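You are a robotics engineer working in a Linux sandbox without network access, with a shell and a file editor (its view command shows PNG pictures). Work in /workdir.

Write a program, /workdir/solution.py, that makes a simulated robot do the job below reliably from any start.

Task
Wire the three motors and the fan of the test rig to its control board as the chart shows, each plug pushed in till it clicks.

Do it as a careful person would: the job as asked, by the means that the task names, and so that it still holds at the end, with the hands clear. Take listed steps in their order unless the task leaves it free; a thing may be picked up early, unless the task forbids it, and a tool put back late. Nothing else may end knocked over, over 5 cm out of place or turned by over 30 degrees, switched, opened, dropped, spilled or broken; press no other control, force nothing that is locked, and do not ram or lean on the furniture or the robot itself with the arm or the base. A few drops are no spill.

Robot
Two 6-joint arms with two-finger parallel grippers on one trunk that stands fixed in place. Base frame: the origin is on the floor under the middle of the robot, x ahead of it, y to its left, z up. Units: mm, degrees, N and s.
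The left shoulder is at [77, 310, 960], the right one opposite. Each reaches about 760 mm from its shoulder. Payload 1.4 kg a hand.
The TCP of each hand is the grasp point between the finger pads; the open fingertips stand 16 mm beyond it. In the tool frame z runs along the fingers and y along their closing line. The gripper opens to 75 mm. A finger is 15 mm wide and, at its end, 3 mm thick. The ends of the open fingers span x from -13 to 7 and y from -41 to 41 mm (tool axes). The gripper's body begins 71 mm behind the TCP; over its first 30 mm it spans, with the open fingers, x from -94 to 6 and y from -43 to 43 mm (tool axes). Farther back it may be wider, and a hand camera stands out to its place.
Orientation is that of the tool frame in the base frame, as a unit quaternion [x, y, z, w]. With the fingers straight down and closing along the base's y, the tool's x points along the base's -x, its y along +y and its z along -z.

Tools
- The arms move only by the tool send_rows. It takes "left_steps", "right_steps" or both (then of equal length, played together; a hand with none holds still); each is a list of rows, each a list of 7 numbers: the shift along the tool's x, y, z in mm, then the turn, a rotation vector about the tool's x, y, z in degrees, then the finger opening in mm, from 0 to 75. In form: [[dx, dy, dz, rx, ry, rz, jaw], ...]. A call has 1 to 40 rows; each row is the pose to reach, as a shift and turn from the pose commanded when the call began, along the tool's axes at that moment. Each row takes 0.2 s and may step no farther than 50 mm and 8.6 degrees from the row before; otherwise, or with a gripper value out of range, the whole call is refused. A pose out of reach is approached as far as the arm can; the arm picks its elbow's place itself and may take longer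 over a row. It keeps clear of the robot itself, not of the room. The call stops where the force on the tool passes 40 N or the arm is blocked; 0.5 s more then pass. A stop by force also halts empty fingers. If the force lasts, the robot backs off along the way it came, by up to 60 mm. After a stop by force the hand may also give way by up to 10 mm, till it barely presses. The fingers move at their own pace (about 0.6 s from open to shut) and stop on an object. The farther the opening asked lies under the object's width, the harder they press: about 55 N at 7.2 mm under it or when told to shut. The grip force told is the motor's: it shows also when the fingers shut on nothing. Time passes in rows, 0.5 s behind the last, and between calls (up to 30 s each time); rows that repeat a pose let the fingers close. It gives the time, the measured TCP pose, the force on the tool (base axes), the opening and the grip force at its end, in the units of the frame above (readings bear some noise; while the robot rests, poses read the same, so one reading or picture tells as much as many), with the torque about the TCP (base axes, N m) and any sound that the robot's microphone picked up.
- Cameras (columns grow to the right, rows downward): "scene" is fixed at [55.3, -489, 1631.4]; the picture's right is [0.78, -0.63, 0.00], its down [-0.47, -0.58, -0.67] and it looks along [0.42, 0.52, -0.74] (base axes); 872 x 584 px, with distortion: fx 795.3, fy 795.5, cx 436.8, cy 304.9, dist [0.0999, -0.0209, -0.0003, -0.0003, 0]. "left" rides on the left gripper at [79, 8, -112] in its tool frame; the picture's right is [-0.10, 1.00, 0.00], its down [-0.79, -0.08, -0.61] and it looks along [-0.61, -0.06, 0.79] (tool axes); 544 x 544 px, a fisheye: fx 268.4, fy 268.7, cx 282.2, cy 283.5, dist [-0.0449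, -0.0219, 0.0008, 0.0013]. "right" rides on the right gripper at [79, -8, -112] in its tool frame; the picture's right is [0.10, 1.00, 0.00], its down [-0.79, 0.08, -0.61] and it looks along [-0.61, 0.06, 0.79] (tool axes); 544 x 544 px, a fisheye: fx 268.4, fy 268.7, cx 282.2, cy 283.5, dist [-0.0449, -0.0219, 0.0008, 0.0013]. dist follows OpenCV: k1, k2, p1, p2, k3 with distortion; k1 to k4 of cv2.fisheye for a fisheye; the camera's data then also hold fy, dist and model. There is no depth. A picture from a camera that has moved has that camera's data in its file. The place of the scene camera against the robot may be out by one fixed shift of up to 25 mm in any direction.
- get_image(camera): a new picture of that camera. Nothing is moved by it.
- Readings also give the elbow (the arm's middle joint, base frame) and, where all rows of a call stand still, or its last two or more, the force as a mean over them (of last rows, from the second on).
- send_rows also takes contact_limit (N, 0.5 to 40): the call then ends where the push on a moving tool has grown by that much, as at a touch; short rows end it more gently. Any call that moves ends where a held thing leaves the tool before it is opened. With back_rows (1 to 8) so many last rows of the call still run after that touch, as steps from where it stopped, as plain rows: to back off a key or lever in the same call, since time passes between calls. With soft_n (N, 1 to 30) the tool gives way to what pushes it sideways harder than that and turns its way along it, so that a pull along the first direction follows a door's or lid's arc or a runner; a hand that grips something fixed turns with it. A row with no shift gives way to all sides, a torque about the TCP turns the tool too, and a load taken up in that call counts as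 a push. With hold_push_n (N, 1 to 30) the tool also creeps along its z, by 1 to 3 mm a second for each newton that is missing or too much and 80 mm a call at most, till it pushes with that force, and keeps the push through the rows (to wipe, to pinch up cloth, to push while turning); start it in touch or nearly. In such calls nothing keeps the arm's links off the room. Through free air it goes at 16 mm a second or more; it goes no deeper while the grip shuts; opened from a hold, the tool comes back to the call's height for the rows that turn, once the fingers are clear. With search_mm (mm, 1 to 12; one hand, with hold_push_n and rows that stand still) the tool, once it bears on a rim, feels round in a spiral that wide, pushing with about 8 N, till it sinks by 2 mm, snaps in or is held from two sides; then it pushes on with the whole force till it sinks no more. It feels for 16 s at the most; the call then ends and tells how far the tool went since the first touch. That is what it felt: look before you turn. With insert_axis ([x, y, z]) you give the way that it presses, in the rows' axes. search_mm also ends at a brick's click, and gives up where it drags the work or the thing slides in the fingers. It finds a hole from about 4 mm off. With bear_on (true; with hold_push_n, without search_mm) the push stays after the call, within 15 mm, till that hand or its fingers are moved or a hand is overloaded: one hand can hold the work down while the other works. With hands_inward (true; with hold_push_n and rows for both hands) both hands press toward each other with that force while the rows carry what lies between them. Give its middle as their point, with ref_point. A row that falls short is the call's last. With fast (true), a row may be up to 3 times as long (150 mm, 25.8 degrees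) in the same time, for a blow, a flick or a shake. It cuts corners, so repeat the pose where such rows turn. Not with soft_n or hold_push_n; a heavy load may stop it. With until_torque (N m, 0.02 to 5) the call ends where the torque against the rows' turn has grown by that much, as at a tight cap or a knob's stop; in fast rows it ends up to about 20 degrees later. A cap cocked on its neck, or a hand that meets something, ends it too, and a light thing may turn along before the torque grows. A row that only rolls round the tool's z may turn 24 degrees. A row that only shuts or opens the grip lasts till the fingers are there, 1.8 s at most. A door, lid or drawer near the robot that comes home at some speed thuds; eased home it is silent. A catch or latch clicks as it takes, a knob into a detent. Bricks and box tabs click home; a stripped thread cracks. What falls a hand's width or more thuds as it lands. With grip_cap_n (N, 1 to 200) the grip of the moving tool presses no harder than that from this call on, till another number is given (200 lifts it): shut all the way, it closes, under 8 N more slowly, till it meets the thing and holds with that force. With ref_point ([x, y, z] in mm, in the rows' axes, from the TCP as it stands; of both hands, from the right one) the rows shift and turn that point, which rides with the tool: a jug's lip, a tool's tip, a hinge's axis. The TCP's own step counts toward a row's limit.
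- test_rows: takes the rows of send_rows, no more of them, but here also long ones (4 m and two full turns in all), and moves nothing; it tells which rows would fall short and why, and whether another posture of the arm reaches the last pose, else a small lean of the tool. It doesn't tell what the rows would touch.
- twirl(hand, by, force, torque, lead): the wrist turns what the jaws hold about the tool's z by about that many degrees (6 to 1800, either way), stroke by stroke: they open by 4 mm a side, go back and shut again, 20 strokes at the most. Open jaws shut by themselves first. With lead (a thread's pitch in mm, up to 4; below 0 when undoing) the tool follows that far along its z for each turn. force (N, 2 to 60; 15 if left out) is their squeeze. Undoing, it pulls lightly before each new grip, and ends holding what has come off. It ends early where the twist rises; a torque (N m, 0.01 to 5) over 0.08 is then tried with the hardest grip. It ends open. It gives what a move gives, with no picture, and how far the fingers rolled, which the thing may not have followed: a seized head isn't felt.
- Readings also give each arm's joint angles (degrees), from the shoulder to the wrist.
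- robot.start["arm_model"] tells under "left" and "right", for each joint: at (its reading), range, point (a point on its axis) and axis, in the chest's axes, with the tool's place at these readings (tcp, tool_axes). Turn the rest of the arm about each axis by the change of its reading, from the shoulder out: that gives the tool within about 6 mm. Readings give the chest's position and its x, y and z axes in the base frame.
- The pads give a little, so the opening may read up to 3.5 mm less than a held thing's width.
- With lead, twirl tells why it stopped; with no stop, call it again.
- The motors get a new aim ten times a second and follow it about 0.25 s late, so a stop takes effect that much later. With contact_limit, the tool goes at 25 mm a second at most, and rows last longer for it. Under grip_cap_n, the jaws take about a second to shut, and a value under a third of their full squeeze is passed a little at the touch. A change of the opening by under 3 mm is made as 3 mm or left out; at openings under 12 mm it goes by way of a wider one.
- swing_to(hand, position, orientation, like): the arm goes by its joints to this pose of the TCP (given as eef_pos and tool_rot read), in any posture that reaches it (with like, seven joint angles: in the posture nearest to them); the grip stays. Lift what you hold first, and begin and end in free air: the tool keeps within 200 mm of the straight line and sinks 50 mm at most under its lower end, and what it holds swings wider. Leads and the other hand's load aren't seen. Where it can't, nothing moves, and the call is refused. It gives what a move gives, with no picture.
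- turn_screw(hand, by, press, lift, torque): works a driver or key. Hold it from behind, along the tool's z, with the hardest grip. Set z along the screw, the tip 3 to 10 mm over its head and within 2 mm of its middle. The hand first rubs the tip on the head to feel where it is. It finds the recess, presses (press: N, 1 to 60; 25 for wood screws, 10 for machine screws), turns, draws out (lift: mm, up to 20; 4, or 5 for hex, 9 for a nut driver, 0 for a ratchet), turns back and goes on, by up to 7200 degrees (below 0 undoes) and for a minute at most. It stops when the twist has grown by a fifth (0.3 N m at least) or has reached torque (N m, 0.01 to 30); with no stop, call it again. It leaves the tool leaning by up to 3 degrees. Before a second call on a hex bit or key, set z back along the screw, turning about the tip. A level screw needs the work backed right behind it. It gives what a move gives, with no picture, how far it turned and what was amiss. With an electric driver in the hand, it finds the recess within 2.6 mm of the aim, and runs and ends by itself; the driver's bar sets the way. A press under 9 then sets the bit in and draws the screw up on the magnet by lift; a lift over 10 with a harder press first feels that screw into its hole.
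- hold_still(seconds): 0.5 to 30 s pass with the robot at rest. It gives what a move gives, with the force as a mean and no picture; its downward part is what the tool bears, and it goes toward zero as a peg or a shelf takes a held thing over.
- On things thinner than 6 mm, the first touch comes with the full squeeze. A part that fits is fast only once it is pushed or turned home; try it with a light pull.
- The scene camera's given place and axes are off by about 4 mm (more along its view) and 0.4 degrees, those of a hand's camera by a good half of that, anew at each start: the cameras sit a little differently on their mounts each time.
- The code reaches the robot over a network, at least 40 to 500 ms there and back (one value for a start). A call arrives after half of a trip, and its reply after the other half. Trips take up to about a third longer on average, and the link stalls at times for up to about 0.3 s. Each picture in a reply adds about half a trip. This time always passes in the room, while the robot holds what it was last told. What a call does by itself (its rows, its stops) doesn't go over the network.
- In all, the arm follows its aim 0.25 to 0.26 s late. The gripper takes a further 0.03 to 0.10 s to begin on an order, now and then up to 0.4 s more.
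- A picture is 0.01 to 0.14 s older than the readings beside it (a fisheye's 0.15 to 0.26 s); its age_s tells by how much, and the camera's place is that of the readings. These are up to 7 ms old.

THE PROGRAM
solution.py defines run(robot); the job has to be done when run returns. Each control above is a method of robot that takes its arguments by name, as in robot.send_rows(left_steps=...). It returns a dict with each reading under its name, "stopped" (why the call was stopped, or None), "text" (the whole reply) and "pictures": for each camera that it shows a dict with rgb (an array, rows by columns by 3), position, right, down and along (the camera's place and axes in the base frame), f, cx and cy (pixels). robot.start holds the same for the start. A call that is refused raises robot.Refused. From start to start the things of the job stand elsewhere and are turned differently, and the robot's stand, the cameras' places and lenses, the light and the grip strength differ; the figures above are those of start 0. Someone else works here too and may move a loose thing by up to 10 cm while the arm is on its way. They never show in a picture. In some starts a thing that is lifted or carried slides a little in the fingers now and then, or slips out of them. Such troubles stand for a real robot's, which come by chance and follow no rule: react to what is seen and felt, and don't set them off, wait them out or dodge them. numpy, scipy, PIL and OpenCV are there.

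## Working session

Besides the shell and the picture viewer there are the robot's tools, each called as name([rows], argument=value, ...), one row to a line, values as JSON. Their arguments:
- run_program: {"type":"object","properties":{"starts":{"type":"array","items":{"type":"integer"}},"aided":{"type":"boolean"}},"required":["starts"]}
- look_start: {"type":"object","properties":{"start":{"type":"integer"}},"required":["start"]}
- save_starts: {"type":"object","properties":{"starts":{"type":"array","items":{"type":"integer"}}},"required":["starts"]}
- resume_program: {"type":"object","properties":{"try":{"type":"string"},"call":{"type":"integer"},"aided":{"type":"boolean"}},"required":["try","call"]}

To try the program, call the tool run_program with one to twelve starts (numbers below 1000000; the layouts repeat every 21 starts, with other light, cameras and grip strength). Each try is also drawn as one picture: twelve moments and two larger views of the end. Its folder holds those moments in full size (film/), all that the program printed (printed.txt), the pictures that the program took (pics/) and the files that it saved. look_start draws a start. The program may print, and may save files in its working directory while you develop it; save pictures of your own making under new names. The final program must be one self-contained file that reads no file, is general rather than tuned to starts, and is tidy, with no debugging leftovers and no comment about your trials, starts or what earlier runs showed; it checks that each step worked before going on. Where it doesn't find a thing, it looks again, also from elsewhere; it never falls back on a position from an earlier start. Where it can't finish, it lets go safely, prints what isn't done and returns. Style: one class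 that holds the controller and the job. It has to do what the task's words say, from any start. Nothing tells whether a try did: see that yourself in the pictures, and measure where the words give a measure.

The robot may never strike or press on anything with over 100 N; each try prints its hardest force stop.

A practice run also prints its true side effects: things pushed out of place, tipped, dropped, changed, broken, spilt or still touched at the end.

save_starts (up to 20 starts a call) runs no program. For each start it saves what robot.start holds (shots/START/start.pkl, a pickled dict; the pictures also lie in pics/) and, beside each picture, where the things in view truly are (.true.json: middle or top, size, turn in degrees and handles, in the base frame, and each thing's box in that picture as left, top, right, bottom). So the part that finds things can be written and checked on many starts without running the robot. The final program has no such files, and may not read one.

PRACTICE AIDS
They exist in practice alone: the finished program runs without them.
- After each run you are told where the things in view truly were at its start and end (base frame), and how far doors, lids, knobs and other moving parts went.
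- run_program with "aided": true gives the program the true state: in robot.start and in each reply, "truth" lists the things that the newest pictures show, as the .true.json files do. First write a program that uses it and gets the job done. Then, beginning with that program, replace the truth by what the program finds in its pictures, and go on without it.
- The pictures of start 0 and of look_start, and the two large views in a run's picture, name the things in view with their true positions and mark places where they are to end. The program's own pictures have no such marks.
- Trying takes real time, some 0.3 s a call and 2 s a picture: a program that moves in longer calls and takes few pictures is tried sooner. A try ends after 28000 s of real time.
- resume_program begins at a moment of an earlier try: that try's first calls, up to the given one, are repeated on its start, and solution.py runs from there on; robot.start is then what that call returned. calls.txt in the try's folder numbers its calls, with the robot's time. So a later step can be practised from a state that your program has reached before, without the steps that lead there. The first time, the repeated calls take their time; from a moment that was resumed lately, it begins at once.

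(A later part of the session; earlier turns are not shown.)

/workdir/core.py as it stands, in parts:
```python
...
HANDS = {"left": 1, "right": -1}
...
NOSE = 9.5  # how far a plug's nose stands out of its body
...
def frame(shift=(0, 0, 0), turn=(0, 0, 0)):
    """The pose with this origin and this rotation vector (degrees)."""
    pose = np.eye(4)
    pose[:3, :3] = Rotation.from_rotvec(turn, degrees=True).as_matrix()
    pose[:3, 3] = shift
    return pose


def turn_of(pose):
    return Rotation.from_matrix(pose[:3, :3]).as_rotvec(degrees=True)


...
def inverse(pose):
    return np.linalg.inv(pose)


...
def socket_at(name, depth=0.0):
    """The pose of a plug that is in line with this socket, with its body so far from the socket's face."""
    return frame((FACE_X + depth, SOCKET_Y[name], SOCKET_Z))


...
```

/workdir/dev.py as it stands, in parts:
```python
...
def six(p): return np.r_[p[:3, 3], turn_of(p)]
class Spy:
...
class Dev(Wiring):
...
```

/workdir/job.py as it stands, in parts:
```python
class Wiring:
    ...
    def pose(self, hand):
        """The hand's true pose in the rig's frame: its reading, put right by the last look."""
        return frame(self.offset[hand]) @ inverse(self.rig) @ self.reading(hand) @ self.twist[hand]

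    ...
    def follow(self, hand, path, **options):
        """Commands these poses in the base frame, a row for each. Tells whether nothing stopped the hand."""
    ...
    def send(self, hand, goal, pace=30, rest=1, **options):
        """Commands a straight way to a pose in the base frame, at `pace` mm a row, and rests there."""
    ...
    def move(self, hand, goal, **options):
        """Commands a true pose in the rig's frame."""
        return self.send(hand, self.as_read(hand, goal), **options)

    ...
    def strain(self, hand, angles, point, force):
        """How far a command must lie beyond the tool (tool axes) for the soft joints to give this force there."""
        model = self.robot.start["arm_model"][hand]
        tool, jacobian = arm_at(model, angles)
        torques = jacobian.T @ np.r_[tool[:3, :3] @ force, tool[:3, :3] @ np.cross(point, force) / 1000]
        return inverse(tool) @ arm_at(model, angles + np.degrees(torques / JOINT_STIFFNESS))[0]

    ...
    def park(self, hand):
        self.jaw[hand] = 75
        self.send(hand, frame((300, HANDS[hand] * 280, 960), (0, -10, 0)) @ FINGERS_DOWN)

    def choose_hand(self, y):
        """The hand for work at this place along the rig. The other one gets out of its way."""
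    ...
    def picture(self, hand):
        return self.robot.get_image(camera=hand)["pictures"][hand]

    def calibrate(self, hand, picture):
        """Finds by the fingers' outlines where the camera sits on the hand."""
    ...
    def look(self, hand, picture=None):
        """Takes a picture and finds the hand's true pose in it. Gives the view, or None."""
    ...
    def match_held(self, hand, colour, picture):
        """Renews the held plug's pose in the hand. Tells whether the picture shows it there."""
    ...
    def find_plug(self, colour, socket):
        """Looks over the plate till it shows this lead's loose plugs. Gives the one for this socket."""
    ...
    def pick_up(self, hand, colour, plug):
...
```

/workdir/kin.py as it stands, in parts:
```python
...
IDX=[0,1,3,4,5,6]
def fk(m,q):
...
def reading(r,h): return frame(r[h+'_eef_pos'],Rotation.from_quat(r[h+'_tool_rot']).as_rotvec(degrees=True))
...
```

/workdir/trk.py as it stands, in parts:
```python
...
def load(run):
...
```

run_program(starts=[2,9])

```text
start 2: the program ran to its end; ended at 275 s after 350 calls; force stops 0; side effects: none; picture: runs/009_start2/film.png
truly, at the start (base frame, mm): green lead middle [336.0, 339.0, 757.0]; green plug middle [434.0, 386.0, 760.0], turned -92.0 degrees; green plug middle [431.0, 287.0, 760.0], turned -92.0 degrees; red lead middle [332.0, 184.0, 757.0]; red plug middle [430.0, 232.0, 760.0], turned -92.0 degrees; red plug middle [427.0, 132.0, 760.0], turned -92.0 degrees; blue lead middle [328.0, 30.0, 757.0]; blue plug middle [426.0, 77.0, 760.0], turned -92.0 degrees; blue plug middle [423.0, -23.0, 760.0], turned -92.0 degrees; fan lead middle [361.0, -156.0, 756.0]; yellow plug middle [421.0, -98.0, 761.0],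 turned -92.0 degrees; test rig middle [413.0, 102.0, 782.0], turned -92.0 degrees; wiring chart middle [705.0, 83.0, 873.0], turned -90.0 degrees
truly, at the end (base frame, mm): green lead middle [410.0, 202.0, 761.0]; green plug middle [450.0, 348.0, 760.0], turned -31.0 degrees; green plug middle [517.0, 119.0, 776.0], turned -90.0 degrees; red lead middle [418.0, 199.0, 764.0]; red plug middle [513.0, 247.0, 776.0], turned -88.0 degrees; red plug middle [516.0, 160.0, 776.0], turned -88.0 degrees; blue lead middle [423.0, 14.0, 764.0]; blue plug middle [518.0, 76.0, 776.0], turned -88.0 degrees; blue plug middle [518.0, -51.0, 775.0], turned -94.0 degrees; fan lead middle [435.0, -76.0, 761.0]; yellow plug middle [516.0, 35.0, 777.0], turned -90.0 degrees; test rig middle [445.0, 95.0, 782.0], turned -88.0 degrees
56 RESULT motor X left 20 True [-0.6  0.1  0.8 -0.1 -2.6 -0.1] [-0.9, 0.5, -0.4]
109 RESULT board X left 18 True [-2.8  0.   1.8 -0.2 -0.2  0.1] [-1.1, -0.6, 0.1]
181 RESULT board Y left 16 True [-2.7 -0.   1.2 -0.3 -0.6  0.1] [-0.3, 0.1, 1.3]
233 RESULT board Z left 18 True [-2.9 -0.3  1.4  0.1 -0.2 -0.3] [0.4, 0.6, -1.3]
289 RESULT motor Z right 20 False [-8.2  0.4  0.9  1.6 -4.  -4.7] [-0.7, 0.1, 1.0]
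346 RESULT board FAN right 20 False [-5.8  0.5  3.3  0.3 -2.8 -1.8] [0.8, -1.5, -1.3]

start 9: the program ran to its end; ended at 216 s after 259 calls; force stops 0; side effects: none; picture: runs/009_start9/film.png
truly, at the start (base frame, mm): green lead middle [327.0, 85.0, 757.0]; green plug middle [422.0, 137.0, 760.0], turned -89.0 degrees; green plug middle [425.0, 37.0, 760.0], turned -89.0 degrees; red lead middle [331.0, -71.0, 757.0]; red plug middle [426.0, -18.0, 760.0], turned -89.0 degrees; red plug middle [429.0, -118.0, 760.0], turned -89.0 degrees; blue lead middle [335.0, -225.0, 757.0]; blue plug middle [430.0, -173.0, 760.0], turned -89.0 degrees; blue plug middle [433.0, -273.0, 760.0], turned -89.0 degrees; fan lead middle [378.0, -409.0, 756.0]; yellow plug middle [435.0, -348.0, 761.0], turned -89.0 degrees; test rig middle [417.0, -148.0, 782.0], turned -89.0 degrees; wiring chart middle [700.0, -176.0, 873.0], turned -91.0 degrees
truly, at the end (base frame, mm): green lead middle [394.0, 100.0, 757.0]; green plug middle [509.0, 119.0, 760.0], turned -107.0 degrees; green plug middle [458.0, 14.0, 760.0], turned -112.0 degrees; red lead middle [402.0, -46.0, 757.0]; red plug middle [499.0, -2.0, 760.0], turned -91.0 degrees; red plug middle [499.0, -87.0, 760.0], turned -85.0 degrees; blue lead middle [335.0, -276.0, 757.0]; blue plug middle [422.0, -263.0, 760.0], turned -112.0 degrees; blue plug middle [436.0, -296.0, 760.0], turned -77.0 degrees; fan lead middle [416.0, -317.0, 760.0]; yellow plug middle [507.0, -210.0, 775.0], turned -91.0 degrees; test rig middle [436.0, -145.0, 782.0], turned -92.0 degrees; wiring chart middle [700.0, -176.0, 873.0], turned -91.0 degrees
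56 RESULT motor X right 20 False [-10.9   1.5  -4.8  -0.5   1.1   0.7] [0.6, 0.7, 0.2]
111 RESULT board X right 20 False [-13.4  -2.3  -5.6  -0.6   1.4   0.2] [-0.8, 0.1, -0.3]
161 !! stopped in row 3 (left hand): the arm was blocked; the commanded pose is now the measured 
163 RESULT motor Y left 16 False [ 10.9   4.6  34.6  -1.8 -10.8   6.3] [-0.1, 0.2, 1.0]
no plug motor Z
255 RESULT board FAN right 16 True [-2.6  0.6  0.9  2.6 -3.6  1.2] [7.8, 2.3, -6.0]
```

```bash
cd /workdir && cut -c1-170 runs/009_start2/trace.txt | grep -v -E "down (70|35|14)|near (None|-36|-29)"
```

```text
14 0.85 down 5 2 plug [ 23.4 130.   -0.6] err [-1.1  0.9 -0.2 -0.1  0.2  0.5]
16 0.84 down 0 2 plug [ 23.4 130.3   0.8] err [-0.   0.4 -0.  -0.  -0.2 -1.1]
18 0.86 shut 15.9 53.6 [-0.9  0.  -0.3  0.  -0.   0. ]
27 0.91 near -23 [-13.   -0.    0.   -0.1   0.4   0.1] held [-0.5 -0.2  0.1  0.1 -0.9  0.2] 0.76 [-0.9, 0.0, 0.7]
29 0.91 near -18 [-8.  -0.1 -0.4 -0.1 -0.   0. ] held [-0.5 -0.2  0.   0.1 -0.9  0.1] 0.81 [-1.6, 0.6, -0.2]
31 0.92 near -13.5 [-4.2 -0.5  0.3 -0.2 -0.2  0.1] held [-0.6 -0.2  0.   0.  -0.9  0.2] 0.72 [-0.7, 0.3, -0.5]
33 0.92 near -6 [ 1.  -0.2  1.2  0.   0.1 -0.3] held [-0.4 -0.  -0.2  0.  -0.9 -0.2] 0.77 [-2.0, -0.2, 0.6]
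35 0.91 push 2 [-8.3 -0.2  1.2  0.1  0.2 -0.6] [-5.9, -0.2, 2.8] None
37 0.92 push 4 [-8.1 -0.1  1.2  0.1  0.4 -0.7] [-6.9, 1.5, 2.7] None
39 0.93 push 6 [-7.9  0.   1.1  0.2  0.3 -0.6] [-7.6, 1.4, 3.4] None
41 0.92 push 8 [-7.1  0.1  1.2  0.1 -0.  -0.6] [-6.5, 2.0, -2.5] None
43 0.92 push 10 [-6.   0.1  1.1  0.1 -0.4 -0.6] [-10.4, 0.3, 2.2] None
45 0.92 push 12 [-5.8  0.1  1.1  0.1 -0.5 -0.5] [-12.6, 1.0, -0.9] None
47 0.91 push 14 [-5.1  0.1  1.   0.  -0.8 -0.4] [-11.0, 1.4, -0.4] None
49 0.92 push 16 [-4.9  0.1  1.   0.  -0.8 -0.4] [-15.1, 1.3, -1.4] None
51 0.92 push 18 [-4.1  0.1  1.1  0.1 -0.8 -0.3] [-12.2, 0.4, -6.9] None
52 !! send_rows None snap
53 0.91 push 20 [-0.6  0.2  0.9  0.  -1.8 -0.3] [-7.0, -0.3, -16.7] snap
56 0.90 RESULT motor X left 20 True [-0.6  0.1  0.8 -0.1 -2.6 -0.1] [-0.9, 0.5, -0.4]
69 0.81 down 5 1 plug [ 24.7  26.2 -16.6] err [ 0.6 -0.3  0.7 -0.   0.  -1.3]
71 0.81 down 0 1 plug [ 24.5  25.9 -16.6] err [-0.4 -0.5 -0.8 -0.5  0.1 -0.5]
73 0.77 shut 15.9 54.0 [ 0.   0.   1.1  0.  -0.   0. ]
82 0.88 near -23 [-13.2   0.2  -1.2   0.1   0.    0. ] held [-0.6 -0.1  0.2 -0.1 -1.1  0.4] 0.91 [0.3, -0.8, -0.2]
84 0.88 near -18 [-9.   0.6 -0.3  0.  -0.2  0.2] held [-0.5 -0.   0.2 -0.1 -1.2  0.4] 0.86 [-0.1, 0.7, 0.0]
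86 0.90 near -13.5 [-3.9  0.2  0.8  0.2 -0.2  0.1] held [-0.5  0.1  0.3  0.  -1.   0.3] 0.74 [-0.2, 0.6, -0.2]
88 0.90 near -6 [-1.  -0.3  1.9 -0.1  0.8 -0. ] held [-0.5  0.   0.3 -0.  -1.   0.3] 0.70 [-5.0, 0.5, 4.2]
90 0.91 push 2 [-10.2  -0.2   2.1   0.    1.3  -0.7] [-3.1, 0.6, 0.6] None
92 0.90 push 4 [-10.1  -0.1   2.   -0.1   1.2  -0.6] [-6.4, 0.4, 1.3] None
94 0.91 push 6 [-9.9  0.2  2.   0.1  1.4 -0.6] [-9.1, 1.8, 3.8] None
96 0.90 push 8 [-8.3  0.3  2.   0.2  0.9 -0.5] [-10.9, 1.9, 4.2] None
98 0.89 push 10 [-8.   0.3  1.9  0.2  0.7 -0.4] [-11.2, 0.4, 0.2] None
100 0.88 push 12 [-7.4  0.3  1.9 -0.   0.6 -0.5] [-12.2, 1.9, 1.0] None
102 0.89 push 14 [-6.9  0.3  1.9 -0.1  0.5 -0.4] [-14.0, 1.9, 0.7] None
104 0.89 push 16 [-6.8  0.2  1.9 -0.   0.4 -0.3] [-16.0, 1.7, 0.3] None
105 !! send_rows None snap
106 0.90 push 18 [-2.7  0.2  1.7 -0.1 -0.5 -0.2] [-17.2, 2.7, -0.2] snap
109 0.92 RESULT board X left 18 True [-2.8  0.   1.8 -0.2 -0.2  0.1] [-1.1, -0.6, 0.1]
122 0.79 down 5 2 plug [ 18.3 158.1 -11.8] err [ 1.3 29.7  0.7  0.1 -0.9 14.1]
124 0.79 down 0 1 plug [ 22.  281.8  -2.9] err [   8.4 -116.8    5.3    1.1   -0.7   -7.2]
126 0.83 shut 0.0 41.8 [-17.3   0.    0.    0.   -0.    0. ]
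143 0.81 down 5 2 plug [ 13.  128.3 -23.8] err [-1.3  0.9  0.3 -0.1 -0.   1.1]
145 0.79 down 0 2 plug [ 11.6 129.1 -23.9] err [ 1.8  0.8  1.8  0.3 -0.4  0.5]
147 0.74 shut 15.9 53.8 [-4.6  0.  -3.   0.  -0.   0. ]
156 0.93 near -23 [-12.   -1.4   1.4   0.1  -0.5   0.2] held [-0.2  0.1  1.7  0.  -0.7 -0.1] 0.75 [0.1, 0.9, 0.9]
158 0.94 near -18 [-9.   2.1 -1.3  0.5 -0.3 -0.3] held [-0.2  0.   1.6  0.1 -0.7 -0.2] 0.81 [-0.4, 0.0, -0.5]
160 0.96 near -13.5 [-3.1 -0.7  0.6  0.1  0.1 -0.1] held [-0.3  0.2  1.6  0.1 -0.6 -0.3] 0.80 [-0.3, 0.6, -0.2]
162 0.96 near -6 [-1.6 -1.3  1.6  0.1  0.9 -0.1] held [-0.2 -0.   1.6  0.1 -0.7 -0.1] 0.78 [-3.9, 1.1, 4.3]
164 0.97 push 2 [-10.8  -1.    1.6   0.1   1.    0. ] [-6.2, 1.7, 2.8] None
166 0.97 push 4 [-10.2  -0.4   1.6   0.2   0.9  -0. ] [-6.6, 0.9, 3.4] None
168 0.96 push 6 [-9.  -0.1  1.6  0.   0.6  0.1] [-7.6, 1.5, 1.5] None
170 0.95 push 8 [-8.2 -0.   1.5 -0.1  0.5  0.1] [-8.9, 1.3, 1.1] None
172 0.94 push 10 [-7.6 -0.1  1.5 -0.2  0.3  0. ] [-11.2, 1.7, 2.1] None
174 0.94 push 12 [-7.1 -0.   1.4 -0.2  0.1 -0. ] [-12.0, 0.6, 1.0] None
176 0.94 push 14 [-6.4 -0.   1.4 -0.2 -0.1  0. ] [-14.1, 1.8, 0.2] None
177 !! send_rows None snap
178 0.93 push 16 [-3.2 -0.   1.2 -0.5 -0.6  0.2] [-11.3, 2.3, -6.2] snap
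181 0.93 RESULT board Y left 16 True [-2.7 -0.   1.2 -0.3 -0.6  0.1] [-0.3, 0.1, 1.3]
193 0.82 down 5 2 plug [ 20.9 -24.9   0.1] err [ 1.5  0.7  1.1 -0.2  0.   0.4]
195 0.80 down 0 1 plug [  21.8 -124.6    1.2] err [  2.4 102.    0.2   0.1   0.   -0.5]
197 0.79 shut 15.9 54.4 [-1.5  0.   0.2  0.  -0.   0. ]
206 0.91 near -23 [-12.9  -1.4   1.1   0.   -0.4  -0. ] held [-0.4 -0.3  0.1 -0.  -0.4  0.1] 0.82 [0.3, -0.2, -0.6]
208 0.93 near -18 [-8.   1.  -0.7 -0.1 -0.2  0.2] held [-0.4 -0.3  0.2 -0.1 -0.6  0.1] 0.83 [1.3, 0.5, 0.0]
210 0.93 near -13.5 [-4.1 -0.5  0.3  0.1 -0.3 -0.3] held [-0.4 -0.4  0.1 -0.1 -0.7  0.1] 0.79 [-0.9, -0.3, -0.3]
212 0.94 near -6 [-1.3 -0.4  1.7  0.6  0.5 -0.4] held [-0.5 -0.4  0.2 -0.1 -0.8  0.1] 0.78 [-2.0, 1.2, 1.6]
214 0.95 push 2 [-10.3  -0.5   1.6   0.    0.6  -0.3] [-3.7, -0.2, 2.6] None
216 0.94 push 4 [-10.2  -0.4   1.6   0.1   0.6  -0.6] [-6.4, 0.6, 4.5] None
218 0.95 push 6 [-10.1  -0.3   1.7   0.3   0.7  -0.6] [-7.2, 1.4, 4.3] None
220 0.94 push 8 [-8.6 -0.3  1.7  0.1  0.6 -0.4] [-7.2, -0.1, 0.1] None
222 0.94 push 10 [-8.1 -0.3  1.6  0.   0.3 -0.3] [-10.1, 1.7, 1.9] None
224 0.95 push 12 [-7.5 -0.3  1.6  0.   0.1 -0.3] [-11.6, 1.6, 0.5] None
226 0.93 push 14 [-7.4 -0.3  1.6  0.1  0.1 -0.2] [-12.9, 1.3, 0.9] None
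228 0.94 push 16 [-6.  -0.3  1.6 -0.  -0.  -0.1] [-12.3, 1.3, -5.3] None
229 !! send_rows None snap
230 0.94 push 18 [-2.8 -0.3  1.4 -0.3 -0.7 -0.1] [-15.3, 2.4, -1.0] snap
233 0.95 RESULT board Z left 18 True [-2.9 -0.3  1.4  0.1 -0.2 -0.3] [0.4, 0.6, -1.3]
247 0.79 down 5 0 plug [  25.2 -130.1  -13.8] err [ 0.8  2.4  1.5  0.6 -0.2  0. ]
249 0.76 down 0 0 plug [  25.2 -130.1  -13.8] err [ 0.5 -0.4 -0.5 -0.  -0.2 -0.1]
251 0.81 shut 16.3 54.2 [-0.7  0.   0.3  0.  -0.   0. ]
260 0.81 near -23 [-11.8  -0.    1.    0.3  -0.   -0.2] held [-0.1 -0.   0.1  0.1 -0.1 -0.1] 0.51 [-1.3, -0.9, 0.7]
262 0.80 near -18 [-8.3  0.4  0.2 -0.   0.2  0.2] held [-0.2 -0.1  0.2  0.2 -0.1 -0. ] 0.48 [-0.3, -1.2, 0.3]
264 0.82 near -13.5 [-4.9  0.7 -0.1 -0.3  0.3  0.2] held [-0.1  0.1  0.4  0.   0.   0.1] 0.43 [-0.6, -0.3, -0.3]
266 0.82 near -6 [-2.6 -0.  -3.8 -0.4  0.9  0.2] held [-0.   0.  -0.   0.1 -0.  -0. ] 0.44 [-1.7, 0.9, 0.9]
268 0.82 push 2 [-12.2  -0.1  -4.   -0.4   1.1   0.3] [-3.7, 0.9, -0.3] None
270 0.81 push 4 [-12.3  -0.2  -4.2  -0.4   0.9   0.3] [-6.3, 0.0, 0.9] None
272 0.82 push 6 [-12.2  -0.1  -4.2  -0.4   1.    0.3] [-7.8, 1.6, 0.5] None
274 0.83 push 8 [-12.3  -0.2  -4.2  -0.3   1.    0.3] [-11.3, 1.3, 2.0] None
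276 0.82 push 10 [-12.2  -0.2  -4.3  -0.3   0.9   0.3] [-12.8, 1.0, 0.9] None
278 0.82 push 12 [-12.2  -0.1  -4.3  -0.2   0.8   0.2] [-13.8, 0.8, -0.4] None
280 0.82 push 14 [-12.2  -0.2  -4.2  -0.4   0.8  -0. ] [-15.2, 1.1, 1.0] None
282 0.83 push 16 [-12.   -0.8  -1.8  -0.2  -0.6  -1.1] [-16.2, 1.8, -0.6] None
284 0.83 push 18 [-8.3  0.3  0.9  1.5 -3.1 -3.6] [-8.7, 2.4, -8.0] None
286 0.84 push 20 [-8.1  0.4  0.8  1.6 -4.4 -4.4] [-7.6, 3.7, -9.7] None
289 0.83 RESULT motor Z right 20 False [-8.2  0.4  0.9  1.6 -4.  -4.7] [-0.7, 0.1, 1.0]
304 0.78 down 5 0 plug [  17.8 -198.7   -0.3] err [ 0.6  0.4  0.2 -0.1 -0.  -0. ]
306 0.79 down 0 0 plug [  17.8 -198.7   -0.3] err [ 0.9  0.5  0.6 -0.  -0.  -0. ]
308 0.71 shut 12.2 53.5 [-0.2  0.  -0.6  0.  -0.   0. ]
317 0.80 near -23 [-14.9  -1.3  -0.3  -0.3  -0.2  -0. ] held [-0.   0.1  0.3  0.   0.   0.1] 0.84 [-0.4, 1.3, -0.2]
319 0.80 near -18 [-6.5  0.3 -0.4  0.2 -0.3 -0.2] held [ 0.   0.1  0.2 -0.   0.   0.2] 0.85 [-0.4, 0.6, 0.0]
321 0.83 near -13.5 [-5.4 -0.2  0.6  0.2 -0.4 -0.4] held [-0.   0.1  0.3  0.  -0.   0. ] 0.88 [-0.9, -0.4, 0.2]
323 0.84 near -6 [-1.7  0.2  0.4 -0.7 -0.2  0.5] held [-0.1  0.2  0.8 -0.  -0.9  0.1] 0.76 [-2.4, -1.2, 1.1]
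325 0.83 push 2 [-10.1   0.2   0.5  -1.    0.3   0.7] [-4.8, -1.5, 0.3] None
327 0.83 push 4 [-9.4  0.2  0.4 -0.8  0.2  0.6] [-6.7, -2.1, 1.8] None
329 0.83 push 6 [-9.   0.2  0.4 -0.8  0.2  0.5] [-7.3, -0.7, 1.8] None
331 0.81 push 8 [-8.1  0.2  0.4 -0.9 -0.1  0.5] [-8.1, 0.7, -0.4] None
333 0.84 push 10 [-8.   0.2  0.3 -0.8 -0.1  0.3] [-8.4, 0.7, 1.9] None
335 0.84 push 12 [-7.7  0.3  0.2 -0.7 -0.2  0.4] [-15.0, 0.1, 1.9] None
337 0.82 push 14 [-7.6  0.3  0.2 -0.6 -0.3  0.2] [-16.1, -0.4, 0.9] None
339 0.82 push 16 [-7.5  0.3  0.2 -0.6 -0.3  0. ] [-15.5, -0.8, 0.9] None
341 0.85 push 18 [-7.3  0.4  0.2 -0.6 -0.2  0.1] [-18.2, -0.7, -1.2] None
343 0.87 push 20 [-6.1  0.5  2.1  0.3 -1.7 -1.6] [-14.3, 3.1, -2.1] None
346 0.84 RESULT board FAN right 20 False [-5.8  0.5  3.3  0.3 -2.8 -1.8] [0.8, -1.5, -1.3]
```

```bash
cd /workdir && cut -c1-170 runs/009_start9/trace.txt | head -75 | grep -v -E "push (4|8|12|16) "
```

```text
8 0.90 down 70 2 plug [ 21.5 130.   -0.4] err [ 2.2 -1.2  2.3  0.1 -0.1  0.3]
10 0.88 down 35 2 plug [ 21.7 130.1  -0.1] err [-0.9  0.5 -0.2  0.1 -0.   0.1]
12 0.85 down 14 2 plug [ 22.3 129.8  -0. ] err [-1.3  1.1 -1.2  0.1  0.2  0.1]
14 0.82 down 5 2 plug [ 22.5 129.9   0.5] err [-1.5 -0.2 -0.5 -0.3  0.3 -0.5]
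16 0.80 down 0 2 plug [ 22.4 129.7  -0.4] err [ 0.6  1.3 -0.2  0.2 -0.3  0.4]
18 0.82 shut 16.1 58.0 [-0.4  0.   0.4  0.  -0.   0. ]
21 0.90 near None [-33.   -1.9  23.4  -0.   -0.3  -0.3] held [-0.   0.2  0.8 -0.1 -0.  -0.2] 0.36 [-0.4, -0.3, -0.2]
23 0.88 near -36 [-30.7   1.6  -2.2  -0.4   0.    0.1] held [-0.4  0.2 -0.5 -0.3 -0.1 -0.3] 0.53 [-0.6, 0.0, 0.0]
25 0.88 near -29 [-17.3   0.    2.5   0.7  -0.6  -0.4] held [-0.4  0.3  0.2 -0.1 -0.6 -0.6] 0.68 [0.1, -1.1, 0.6]
27 0.89 near -23 [-14.1   1.2  -0.6  -0.1  -0.    0.2] held [-0.4  0.3  0.1 -0.1 -0.7 -0.5] 0.62 [-0.2, -0.3, -0.1]
29 0.91 near -18 [-8.3  0.   0.8  0.   0.1  0.2] held [-0.4  0.2  0.1 -0.1 -0.6 -0.4] 0.65 [-1.1, -0.1, -0.2]
31 0.90 near -13.5 [-4.5 -0.  -1.3  0.1 -0.   0. ] held [-0.3  0.3  0.1 -0.1 -0.7 -0.3] 0.70 [-1.0, -0.3, 0.7]
33 0.90 near -6 [-0.7  0.7 -2.1 -0.1  0.6  0.1] held [-0.4  0.3  0.1 -0.1 -0.7 -0.3] 0.63 [-0.3, -0.6, -0.5]
35 0.91 push 2 [-10.2   0.7  -2.3  -0.5   1.1   0.2] [-4.1, 0.5, 0.9] None
39 0.91 push 6 [-10.2   0.8  -2.3  -0.6   1.    0.2] [-8.6, -0.6, 0.6] None
43 0.91 push 10 [-10.2   0.7  -2.3  -0.5   1.1   0.1] [-10.8, -0.2, 0.7] None
47 0.90 push 14 [-10.1   0.7  -2.4  -0.5   1.1   0.1] [-15.4, -0.1, 1.5] None
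51 0.90 push 18 [-10.2   0.7  -2.4  -0.5   0.9  -0. ] [-18.2, -0.1, 1.7] None
53 0.90 push 20 [-10.1   0.8  -2.4  -0.6   1.   -0. ] [-20.8, -1.1, 2.4] None
56 0.90 RESULT motor X right 20 False [-10.9   1.5  -4.8  -0.5   1.1   0.7] [0.6, 0.7, 0.2]
63 0.92 down 70 1 plug [ 23.1  27.7 -14.1] err [ 2.6  3.2  2.7 -0.2 -0.3  1.2]
65 0.86 down 35 1 plug [ 23.2  27.5 -14.6] err [ 0.9 -1.2 -0.5  0.1 -0.2  0.2]
67 0.82 down 14 1 plug [ 23.5  27.3 -14.6] err [ 0.1 -1.9 -0.1 -0.2  0.1 -0.1]
69 0.81 down 5 1 plug [ 23.7  27.4 -13.5] err [ 0.4 -0.9 -1.  -0.1  0.1 -1.3]
71 0.77 down 0 1 plug [ 23.5  27.2 -15. ] err [ 0.2 -0.2  0.3  0.  -0.2  0.9]
73 0.84 shut 16.1 58.3 [-0.8  0.  -0.6  0.  -0.   0. ]
76 0.90 near None [-34.8  -2.3  22.9   0.2  -0.5  -1.1] held [-0.3  0.3  0.7 -0.1 -0.8 -0.5] 0.69 [-0.4, -0.2, 0.4]
78 0.85 near -36 [-27.5   3.4  -2.    0.   -0.1   0.5] held [-0.4  0.2  0.8 -0.2 -1.  -0.3] 0.84 [-0.8, -0.1, -0.2]
80 0.86 near -29 [-18.2   0.3   2.3   0.4  -0.4   0.2] held [-0.4  0.3  0.7 -0.1 -1.  -0.3] 0.78 [-0.3, 0.1, 0.4]
82 0.86 near -23 [-14.1   1.   -0.6   0.1  -0.1   0.1] held [-0.5  0.3  0.7 -0.1 -1.  -0.5] 0.81 [-0.3, -0.7, -0.5]
84 0.88 near -18 [-8.4 -0.2  0.5 -0.1  0.2 -0. ] held [-0.4  0.3  0.7 -0.1 -0.9 -0.5] 0.76 [-1.0, -0.6, -0.4]
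86 0.86 near -13.5 [-3.8  0.5 -0.1 -0.1 -0.1  0.1] held [-0.4  0.2  0.7 -0.2 -1.1 -0.3] 0.75 [0.0, -0.2, 0.2]
88 0.87 near -6 [-1.8 -0.1 -2.8 -0.3  0.7  0.4] held [-0.4  0.3  0.6 -0.2 -1.2 -0.2] 0.78 [-0.7, -0.6, -0.1]
90 0.87 push 2 [-11.3  -0.1  -2.9  -0.4   1.1   0.3] [-3.5, 0.5, 2.4] None
94 0.86 push 6 [-11.3  -0.   -3.1  -0.5   1.    0.3] [-7.0, 0.3, -0.1] None
98 0.87 push 10 [-11.3  -0.   -3.1  -0.3   1.1   0.1] [-11.2, 0.6, 0.7] None
102 0.87 push 14 [-11.3   0.   -3.   -0.3   1.1   0. ] [-14.5, 0.3, -0.1] None
106 0.88 push 18 [-11.2  -0.   -3.1  -0.2   1.    0.1] [-18.2, -1.1, -0.9] None
108 0.87 push 20 [-11.2   0.   -3.1  -0.3   1.   -0. ] [-19.2, -0.1, 1.2] None
111 0.87 RESULT board X right 20 False [-13.4  -2.3  -5.6  -0.6   1.4   0.2] [-0.8, 0.1, -0.3]
119 0.84 down 70 2 plug [ 21.3 284.8   0.4] err [-10.3  -2.2   0.7  -0.7   0.   -1.6]
121 0.78 down 35 2 plug [ 21.4 284.7   0. ] err [ 0.6 -3.4  1.3 -0.5 -0.3  0. ]
123 0.73 down 14 2 plug [ 21.9 285.    1.4] err [-1.6  1.3 -1.   0.4  0.2 -1. ]
125 0.75 down 5 1 plug [ 21.6 185.7   2.5] err [ 4.6 99.4  1.3 -0.1 -0.1 -1.2]
127 0.78 down 0 0 plug [ 21.6 185.7   2.5] err [ 5.1  3.  -0.  -0.  -0.6  0.5]
129 0.78 shut 10.6 57.7 [-6.2  0.  -0.6  0.  -0.   0. ]
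132 0.84 near None [-34.5   0.7  20.4   0.8  -0.2  -0.3] held [ 0.1  1.5  0.4  0.1  0.  -0.1] 0.25 [0.0, -0.2, -0.5]
134 0.80 near -36 [-26.7  -0.2   3.2  -0.2  -0.1  -0. ] held [ 0.1  1.6  0.1 -0.   0.  -0.1] 0.29 [0.4, -0.3, 0.1]
136 0.77 near -29 [-19.    0.3   1.   -0.1  -0.1   0.2] held [ 0.1  1.6  0.3  0.   0.  -0.1] 0.22 [-0.4, -0.2, -0.4]
138 0.78 near -23 [-13.4  -1.2   0.   -0.1  -0.3   0.2] held [ 0.1  1.5  0.4  0.1  0.  -0.1] 0.22 [-0.8, 0.2, -1.1]
140 0.80 near -18 [-9.1  1.  -0.5  0.   0.4 -0.1] held [-0.   1.4 -0.  -0.1 -0.  -0. ] 0.27 [-0.9, 0.0, 0.6]
142 0.80 near -13.5 [-4.2 -1.6 -0.4 -0.1 -0.1 -0.2] held [ 0.   1.3  0.1  0.   0.  -0. ] 0.24 [-0.1, -0.8, 0.0]
144 0.82 near -6 [ 2.5  0.7  0.7 -0.  -0.4 -0.1] held [ 0.1  1.4  0.7 -0.1  0.  -0.1] 0.22 [0.0, 0.5, 0.4]
146 0.79 push 2 [-4.4  1.   1.6 -0.  -0.3  0.2] [-2.1, -0.8, -0.6] None
150 0.79 push 6 [-4.5  1.   1.6 -0.  -0.1  0.3] [-7.8, 0.5, 0.6] None
154 0.78 push 10 [-4.3  1.1  1.6  0.1 -0.5  0.4] [-12.6, 0.2, 0.9] None
158 0.75 push 14 [-3.4  0.8  5.1  0.  -2.   0.7] [-11.0, -0.1, -2.1] None
161 !! send_rows stopped in row 3 (left hand): the arm was blocked; the commanded pose is now the measured one None
163 0.79 RESULT motor Y left 16 False [ 10.9   4.6  34.6  -1.8 -10.8   6.3] [-0.1, 0.2, 1.0]
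171 0.85 down 70 2 plug [ 23.3 154.9 -18.3] err [-1.9 -3.   1.8 -0.4 -1.1  0.4]
173 0.81 down 35 2 plug [ 23.6 155.1 -18.4] err [-2.1  3.3  2.2 -0.1  0.   0.2]
175 0.70 down 14 1 plug [ 65.7 249.1 -15.6] err [ -15.3 -103.1   -2.6    0.    -0.    -2.8]
177 0.70 down 5 0 plug [ 65.7 249.1 -15.6] err [ -3.4 -14.4  -3.3  -0.2  -0.3  -0.5]
```

```bash
cd /workdir && cat > an2.py <<'E'
import sys
from kin import *
def ik(m,T,q):
    q=np.array(q,float)
    for _ in range(30):
        A,J=fk(m,q); d=np.r_[(T-A)[:3,3]/1000,np.radians(turn_of(T@inverse(A)))]
        q[IDX]+=np.degrees(np.linalg.solve(J.T@J+1e-6*np.eye(6),J.T@d))*.8
    return q
if __name__=='__main__':
  for run,st,rs in (('009_start2',2,[(25,33),(256,268)]),('009_start9',9,[(25,35),(80,88),(154,163)])):
    D=pickle.load(open(f'runs/{run}/log.pkl','rb')); M=pickle.load(open(f'shots/{st}/start.pkl','rb'))['arm_model']
    R={n:r for n,k,kw,r in D['replies']}
    for a,b in rs:
      print(run,a,b)
      for e in D['log']:
        if a<=e['n']<=b:
            h=e['hand']; r=R[e['n']-1]; q=np.array(r[h+'_joint angles']); m=M[h]; T=reading(r,h)
            qm=ik(m,T,q); qc=ik(m,e['aim'],q)
            print(e['n'],'cmd',qc[IDX],'lag',(qc-qm)[IDX],'| aim',e['aim'][:3,3].round(1),'read',T[:3,3],'true',e['guess'][:3,3].round(1))
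E
python an2.py
```

```text
009_start2 25 33
25 cmd [  8.68  25.6  126.6   -6.33  94.31   0.83] lag [-0.01  0.15 -0.42  0.37 -0.26  0.16] | aim [456.7 251.4 786.1] read [455.7 252.4 785.9] true [ 37.8 149.5  34.2]
27 cmd [  8.41  26.92 124.02  -3.73  94.07   1.05] lag [ 0.02  0.06 -0.15  0.11 -0.12  0.11] | aim [461.1 251.8 784.9] read [460.7 252.4 784.8] true [ 42.6 150.1  33. ]
29 cmd [  8.38  27.51 123.27  -3.94  94.11   0.87] lag [ 0.1  -0.15  0.11 -0.08  0.    0.16] | aim [465.5 251.7 784.7] read [465.6 252.5 784.1] true [ 47.6 150.1  32.5]
31 cmd [  8.34  28.09 122.16  -3.39  94.17   0.75] lag [ 0.08  0.06 -0.22  0.31  0.05  0.07] | aim [469.5 251.6 785.1] read [469.4 252.1 785. ] true [ 51.4 149.7  33. ]
33 cmd [  8.17  29.4  119.87  -2.22  94.13   0.45] lag [ 0.09  0.58 -0.51 -0.2   0.17 -0.  ] | aim [477.3 251.8 784.9] read [474.7 252.3 786.2] true [ 56.5 149.8  34.3]
009_start2 256 268
256 cmd [ 37.41  35.25 106.99   8.83 109.54  39.87] lag [-0.08  0.15  0.27 -0.68  0.07 -0.15] | aim [440.2 -45.7 792.1] read [439.4 -45.2 793.5] true [  28.8 -150.1   35.7]
258 cmd [ 37.17  36.47 106.34   7.53 110.12  39.24] lag [-0.13  0.22 -0.08 -0.35  0.24 -0.35] | aim [446.7 -45.6 788.2] read [444.8 -44.7 788.8] true [  33.7 -148.7   30.9]
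260 cmd [ 36.43  37.35 104.48   8.45 109.85  38.52] lag [-0.13  0.39 -0.29  0.22 -0.07 -0.35] | aim [454.5 -46.9 789. ] read [454.1 -45.9 791. ] true [  43.  -149.9   33. ]
262 cmd [ 36.2   38.   103.56   8.76 109.81  38.04] lag [-0.07  0.32  0.06 -0.21  0.12 -0.16] | aim [457.8 -47.  788.1] read [457.7 -45.8 790.5] true [  46.6 -149.4   32.3]
264 cmd [ 35.88  38.51 102.84   8.7  109.85  37.88] lag [-0.14  0.27  0.11 -0.42  0.26 -0.19] | aim [462.  -47.5 787.7] read [461.  -45.8 789.7] true [  49.9 -149.2   31.8]
266 cmd [ 35.12  39.39 101.42   8.69 109.53  37.37] lag [-0.44  0.2  -0.2  -1.1   0.35 -0.33] | aim [470.4 -48.5 787.8] read [463.8 -47.1 786.5] true [  52.3 -149.9   28.7]
268 cmd [ 34.71  39.19 101.02   6.64 110.73  37.36] lag [-0.77 -0.07 -0.34 -3.41  1.65 -0.29] | aim [483.  -48.2 795.5] read [464.4 -47.2 786.8] true [  52.2 -150.    28.5]
009_start9 25 35
25 cmd [ 42.42  41.74  95.86  12.03 111.3   36.6 ] lag [-0.05  0.65 -0.79  0.34  0.03 -0.12] | aim [449.9   7.6 793. ] read [448.2   6.9 794.8] true [ 37.5 149.5  34.3]
27 cmd [ 42.09  42.96  93.91  13.39 111.04  35.91] lag [-0.14  0.43 -0.42 -0.01  0.06 -0.21] | aim [453.8   7.7 790.7] read [451.9   8.  792.1] true [ 40.9 150.6  31.5]
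29 cmd [ 41.52  43.53  92.72  13.85 110.79  35.57] lag [-0.1   0.63 -0.65  0.25  0.11  0.05] | aim [459.4   6.8 791.4] read [457.8   6.9 793.6] true [ 46.6 149.5  32.9]
31 cmd [ 41.22  44.25  91.62  14.16 110.79  35.49] lag [-0.12  0.58 -0.8   0.36  0.08 -0.1 ] | aim [463.7   7.  790.6] read [461.5   6.8 791.8] true [ 50.4 149.5  30.8]
33 cmd [ 40.6   45.31  89.3   15.31 110.52  34.95] lag [-0.3   0.56 -1.05  0.06  0.31 -0.32] | aim [471.7   7.3 791.9] read [466.1   7.4 791.1] true [ 54.3 150.2  30.3]
35 cmd [ 40.18  45.1   88.89  13.21 111.67  34.94] lag [-0.66  0.03 -0.52 -3.12  1.47 -0.23] | aim [484.4   8.7 800. ] read [466.9   7.2 791.6] true [ 54.4 150.3  30.2]
009_start9 80 88
80 cmd [ 32.68  32.6  112.4    2.39 105.98  27.34] lag [ 0.07  0.41 -0.23 -0.1   0.01 -0.08] | aim [451.3 -80.3 793.5] read [450.9 -81.1 795.2] true [37.1 62.9 34.7]
82 cmd [ 32.38  33.79 110.74   3.32 106.04  27.21] lag [ 0.04  0.46 -0.68  0.64  0.22  0.13] | aim [456.1 -80.4 791.3] read [455.3 -80.6 792.4] true [41.3 63.6 31.9]
84 cmd [ 31.88  34.49 109.22   4.21 105.84  26.82] lag [-0.03  0.43 -0.48  0.29  0.02 -0.  ] | aim [461.7 -81.1 792. ] read [460.8 -81.3 793.3] true [47.  62.6 33.1]
86 cmd [ 31.58  35.11 108.4    4.13 105.66  26.55] lag [-0.11  0.31 -0.17 -0.04 -0.09 -0.05] | aim [466.  -80.9 791.5] read [465.4 -80.5 793. ] true [51.5 63.3 32.4]
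88 cmd [ 30.97  36.11 106.57   4.85 105.3   26.14] lag [-0.26  0.37 -0.69 -0.38  0.13 -0.03] | aim [473.4 -81.2 791.6] read [468.  -81.6 790.4] true [53.8 62.6 30.1]
009_start9 154 163
154 cmd [ 27.63  37.7  100.51  -1.63 111.77  26.5 ] lag [ -1.56  -0.87  -2.59 -10.7    3.57  -0.29] | aim [543.5  96.  827.9] read [482.8 101.7 784.4] true [ 65.2 244.5  33.9]
156 cmd [ 27.32  37.5  100.02  -3.94 112.65  26.5 ] lag [ -1.85  -1.08  -3.04 -12.97   4.35  -0.48] | aim [555.1  95.8 838.7] read [483.3 101.7 784.6] true [ 65.3 244.5  33.9]
158 cmd [ 27.02  37.3   99.53  -6.25 113.53  26.5 ] lag [ -1.88  -1.34  -3.22 -13.95   4.97   0.25] | aim [566.4  96.1 850. ] read [490.7 101.6 787.8] true [ 65.9 244.2  37.1]
160 cmd [ 26.72  37.1   99.05  -8.55 114.41  26.5 ] lag [ -1.92  -1.44  -3.6  -14.24   5.24   0.58] | aim [577.1  96.6 861.8] read [500.  101.2 792.7] true [ 65.4 243.8  41.1]
163 cmd [ 27.73  38.31 100.84   1.79 111.02  25.63] lag [-0.02  0.02 -0.03  0.04 -0.03 -0.01] | aim [528.5 101.  812.7] read [528.5 100.9 812.8] true [ 78.9 246.8  64.3]
```

```bash
cd /workdir && cat > exp.py <<'E'
def run(robot):
    robot = Spy(robot); w = Dev(robot)
    try:
        for hand in HANDS: w.park(hand)
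        for hand in HANDS:
            p = w.picture(hand); w.calibrate(hand, p); w.look(hand, p)
        colour, socket = 'red', 'motor X'; w.colour = colour
        plug = w.find_plug(colour, socket); hand = w.choose_hand(140); w.pick_up(hand, colour, plug)
        T0 = {}
        def truth():
            tr = [r for r in [w.lastpic] if 'truth' in r][0]['truth']
            P = [t for t in tr if t['name'] == 'red plug']; P = max(P, key=lambda t: t['centre'][2])
            return P['centre'], P['yaw'], P['tilt']
        def pic(h):
            w.lastpic = robot.get_image(camera=h); return w.lastpic['pictures'][h]
        w.picture = pic
        w.move(hand, frame((0, 0, 25)) @ w.pose(hand)); v = w.look(hand)
        w.move(hand, socket_at(socket, -36) @ inverse(w.held)); v = w.look(hand)
        w.held, sh = w.match_held(hand, colour, v['picture']); print(w.hstate, sh)
        tip = lambda: six(inverse(socket_at(socket, -NOSE)) @ w.pose(hand) @ w.held)
        for y, z in [(0,0),(0,1),(0,2),(0,3),(0,4),(0,5),(0,-1),(0,-2),(0,-3),(0,-5),(1.5,1),(2.5,1),(3.5,1),(5,1),(-1.5,1),(-2.5,1),(-3.5,1)]:
            for d in (-32, -25, -19.5, -15):
                (w.move if d == -32 else w.nudge)(hand, frame((0, y, z)) @ socket_at(socket, d) @ inverse(w.held)); w.look(hand)
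            s = f'{robot.n} aim {y} {z}: {tip()[:3]}'
            for k in range(2):
                w.send(hand, w.aim[hand] @ frame(w.held[:3, 0] * 3)); s += f' {tip()[:3]}'
            ang, base = np.array(w.reply[hand + '_joint angles']), w.aim[hand]
            push = lambda f: base @ w.strain(hand, ang, w.held[:3, 3], w.held[:3, 0] * f)
            for f in (2, 5, 8):
                w.follow(hand, [push(f - 1), push(f), push(f)]); s += f' | {f}N {tip()[:3]}'
            v = w.look(hand); w.match_held(hand, colour, v['picture'])
            print(s, 'seen', tip(), 'held', w.hstate[[0, 2, 4]], truth(), w.reply.get('heard'))
            w.follow(hand, [push(f) for f in (6, 4, 2, 0, -2, -2)])
            w.move(hand, socket_at(socket, -30) @ inverse(w.held)); w.look(hand)
            if tip()[0] > -12: print('stuck', tip()); break
    finally:
        robot.out.close(); _pk.dump(dict(log=w.LOG, replies=robot.replies), open('log.pkl', 'wb'))
E
cat core.py job.py dev.py exp.py > solution.py; python -c "import solution"
```

```text
(no output)
```

run_program(starts=[2], aided=true)

```text
start 2: the program ran to its end; ended at 236 s after 311 calls; force stops 0; side effects: red motor lead a is still touched; picture: runs/010_start2/film.png
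truly, at the start (base frame, mm): green lead middle [336.0, 339.0, 757.0]; green plug middle [434.0, 386.0, 760.0], turned -92.0 degrees; green plug middle [431.0, 287.0, 760.0], turned -92.0 degrees; red lead middle [332.0, 184.0, 757.0]; red plug middle [430.0, 232.0, 760.0], turned -92.0 degrees; red plug middle [427.0, 132.0, 760.0], turned -92.0 degrees; blue lead middle [328.0, 30.0, 757.0]; blue plug middle [426.0, 77.0, 760.0], turned -92.0 degrees; blue plug middle [423.0, -23.0, 760.0], turned -92.0 degrees; fan lead middle [361.0, -156.0, 756.0]; yellow plug middle [421.0, -98.0, 761.0], turned -92.0 degrees; test rig middle [413.0, 102.0, 782.0], turned -92.0 degrees; wiring chart middle [705.0, 83.0, 873.0], turned -90.0 degrees
truly, at the end (base frame, mm): green lead middle [336.0, 339.0, 757.0]; green plug middle [434.0, 387.0, 760.0], turned -91.0 degrees; green plug middle [431.0, 287.0, 760.0], turned -92.0 degrees; red lead middle [353.0, 211.0, 760.0]; red plug middle [464.0, 249.0, 773.0], turned -92.0 degrees; red plug middle [429.0, 130.0, 760.0], turned -108.0 degrees; blue lead middle [328.0, 30.0, 757.0]; blue plug middle [426.0, 77.0, 760.0], turned -92.0 degrees; blue plug middle [423.0, -23.0, 760.0], turned -92.0 degrees; fan lead middle [361.0, -156.0, 756.0]; yellow plug middle [421.0, -98.0, 761.0], turned -92.0 degrees; test rig middle [413.0, 102.0, 782.0], turned -92.0 degrees; wiring chart middle [705.0, 83.0, 873.0], turned -90.0 degrees
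0 -1: [-5.9 -0.4 -1.5] [-2.5 -1.  -0.8] [-1.6 -1.  -1.7] | 2N [-0.7 -1.3 -1.1] | 5N [ 0.4 -1.3 -0.1] | 8N [ 1.4 -0.3  0.1] seen [-1.2 -1.6 -1.4 -0.2  0.5 -0.1] held [-0.4  0.5 -0.9] ([481.0, 248.0, 774.0], -92.0, 89) None
149 aim 0 -2: [-4.2 -1.6 -1.4] [-1.9 -1.5 -2. ] [-1.5 -1.8 -3. ] | 2N [-0.8 -1.7 -2.7] | 5N [ 0.1 -1.7 -2.4] | 8N [ 1.2 -1.4 -1.9] seen [-1.4 -1.7 -3.3 -0.1  0.2 -0.1] held [-0.5  0.5 -1. ] ([481.0, 248.0, 772.0], -92.0, 89) None
166 aim 0 -3: [-6.7 -2.  -3.5] [-3.9 -0.9 -2.8] [-1.7 -1.  -3.5] | 2N [-1.2 -0.5 -3.6] | 5N [-0.3 -0.8 -3.1] | 8N [ 0.6 -1.2 -2.5] seen [-1.4 -2.  -4.4 -0.4  0.1  0. ] held [-0.5  0.6 -0.7] ([481.0, 248.0, 771.0], -92.0, 89) None
183 aim 0 -5: [-6.  -0.7 -5.3] [-3.1 -1.5 -4.7] [-1.9 -1.3 -5.2] | 2N [-0.9 -1.2 -4.9] | 5N [ 0.1 -0.8 -5. ] | 8N [ 0.9 -0.5 -4.3] seen [-1.3 -1.4 -5.3 -0.1  0.7  0.1] held [-0.5  0.5 -0.9] ([481.0, 249.0, 770.0], -92.0, 88) None
200 aim 1.5 1: [-5.   1.9  2.4] [-1.2  1.6  2.6] [-0.6  2.2  1.1] | 2N [0.4 2.3 1.4] | 5N [1.6 1.4 1.9] | 8N [2.7 1.4 2.6] seen [ 0.3  0.5  1.2 -0.2  0.   0.2] held [-0.4  0.4 -0.6] ([483.0, 250.0, 776.0], -91.0, 89) None
217 aim 2.5 1: [-5.1  1.   1.5] [-2.   1.2  1. ] [-1.   1.2  1. ] | 2N [0.2 0.7 1.7] | 5N [2.4 0.3 2.3] | 8N [4.2 0.6 2.2] seen [ 1.9  0.4  1.  -0.1 -0.6 -0.3] held [-0.4  0.4 -1.1] ([484.0, 250.0, 776.0], -92.0, 90) None
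234 aim 3.5 1: [-4.8  3.1  1.7] [-1.7  2.7  1.3] [-1.4  2.9 -0.7] | 2N [-0.8  2.4  0.3] | 5N [0.2 2.6 1. ] | 8N [1.2 3.1 1.4] seen [-1.3  2.7 -0.3 -0.   0.5 -0. ] held [-0.4  0.5 -0.6] ([481.0, 253.0, 775.0], -92.0, 89) None
251 aim 5 1: [-3.4  5.   2. ] [-1.3  5.1  2.6] [-1.3  5.4  0.8] | 2N [-0.5  5.3  1.4] | 5N [0.3 5.3 1.7] | 8N [1.2 5.4 2.3] seen [-1.4  5.   0.7 -0.   0.7 -0. ] held [-0.4  0.4 -0.7] ([481.0, 255.0, 776.0], -92.0, 88) None
268 aim -1.5 1: [-5.5 -1.7  1.5] [-3.3 -1.8  1.2] [-1.3 -1.9  1.2] | 2N [-0.3 -1.7  1.1] | 5N [ 0.2 -2.6  1.6] | 8N [ 1.2 -2.9  1.9] seen [-1.3 -2.1  0.6 -0.1  0.3 -0.4] held [-0.4  0.4 -0.6] ([481.0, 248.0, 776.0], -92.0, 89) None
285 aim -2.5 1: [-4.2 -3.1  1.5] [-2.1 -3.4  1. ] [-1.5 -3.8 -1.4] | 2N [-0.7 -3.5 -1.2] | 5N [ 0.2 -3.9 -0.6] | 8N [ 1.1 -3.3 -0.1] seen [-1.2 -3.3 -1.6 -0.1 -0.1 -0. ] held [-0.5  0.5 -0.8] ([481.0, 247.0, 774.0], -92.0, 89) None
302 aim -3.5 1: [-4.5 -6.2  2.3] [-1.8 -6.5  1.9] [-1.4 -6.5 -0.7] | 2N [-0.8 -7.1 -0.4] | 5N [-0.1 -6.5  0.1] | 8N [ 1.  -6.3  0.4] seen [-1.3 -6.3 -1.1 -0.2  0.4 -0.3] held [-0.4  0.5 -0.9] ([481.0, 244.0, 774.0], -92.0, 89) None
```

```bash
cd /workdir; head -8 runs/010_start2/printed.txt
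```

```text
[-0.3 -0.   0.4  0.   0.1  0.1] 0.5865053673134362
30 aim 0 0: [-5.2 -1.   0.2] [-2.3 -1.  -0.1] [-0.8 -1.2 -0.4] | 2N [-0.  -0.8  0.2] | 5N [ 1.  -0.8  0.6] | 8N [ 2.1 -0.9  1.1] seen [-0.7 -1.  -0.5 -0.1 -0.  -0. ] held [-0.5  0.6 -1.1] ([482.0, 249.0, 775.0], -92.0, 90) None
47 aim 0 1: [-7.  -2.1  1. ] [-3.3 -2.3  1.9] [-1.6 -2.5  1.3] | 2N [-0.7 -2.8  1.8] | 5N [-0.1 -3.1  2.2] | 8N [ 1.2 -2.4  2.7] seen [-1.3 -2.4  1.2 -0.2 -0.  -0.4] held [-0.4  0.4 -0.9] ([481.0, 248.0, 776.0], -92.0, 90) None
64 aim 0 2: [-5.5 -0.9  2.1] [-2.2 -0.8  2. ] [-0.8 -0.7  0.9] | 2N [-0.  -1.1  1.2] | 5N [1.3 0.1 1.8] | 8N [2.4 0.1 2.4] seen [-0.1 -0.4  0.9  0.1 -0.   0.1] held [-0.4  0.4 -0.9] ([483.0, 250.0, 776.0], -92.0, 90) None
81 aim 0 3: [-4.5  0.1  2.8] [-1.4  0.3  2.5] [-2.2  0.4 -2.4] | 2N [-0.8 -0.8 -1.6] | 5N [ 0.3 -0.6 -1. ] | 8N [ 1.2 -0.3 -0.2] seen [-1.3 -0.1 -1.6 -0.3  0.8  0.1] held [-0.5  0.5 -1.1] ([481.0, 250.0, 774.0], -92.0, 88) None
98 aim 0 4: [-7.3 -1.5  3. ] [-2.6 -2.1  3.6] [-1.3 -2.2  2.7] | 2N [-0.5 -1.6  3.1] | 5N [ 0.2 -1.6  3.7] | 8N [ 1.3 -1.5  3.7] seen [-1.3 -2.1  2.7 -0.  -0.2 -0.6] held [-0.4  0.4 -1. ] ([481.0, 248.0, 778.0], -92.0, 89) None
115 aim 0 5: [-5.6 -1.2  4.8] [-1.9 -0.6  4.9] [-1.3 -1.5  4.1] | 2N [-0.5 -0.9  4.7] | 5N [ 0.3 -1.5  4.7] | 8N [ 1.1 -1.7  5.3] seen [-1.4 -1.8  3.8 -0.   0.5 -0.1] held [-0.4  0.3 -1.2] ([481.0, 248.0, 779.0], -92.0, 89) None
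132 aim 0 -1: [-5.9 -0.4 -1.5] [-2.5 -1.  -0.8] [-1.6 -1.  -1.7] | 2N [-0.7 -1.3 -1.1] | 5N [ 0.4 -1.3 -0.1] | 8N [ 1.4 -0.3  0.1] seen [-1.2 -1.6 -1.4 -0.2  0.5 -0.1] held [-0.4  0.5 -0.9] ([481.0, 248.0, 774.0], -92.0, 89) None
```

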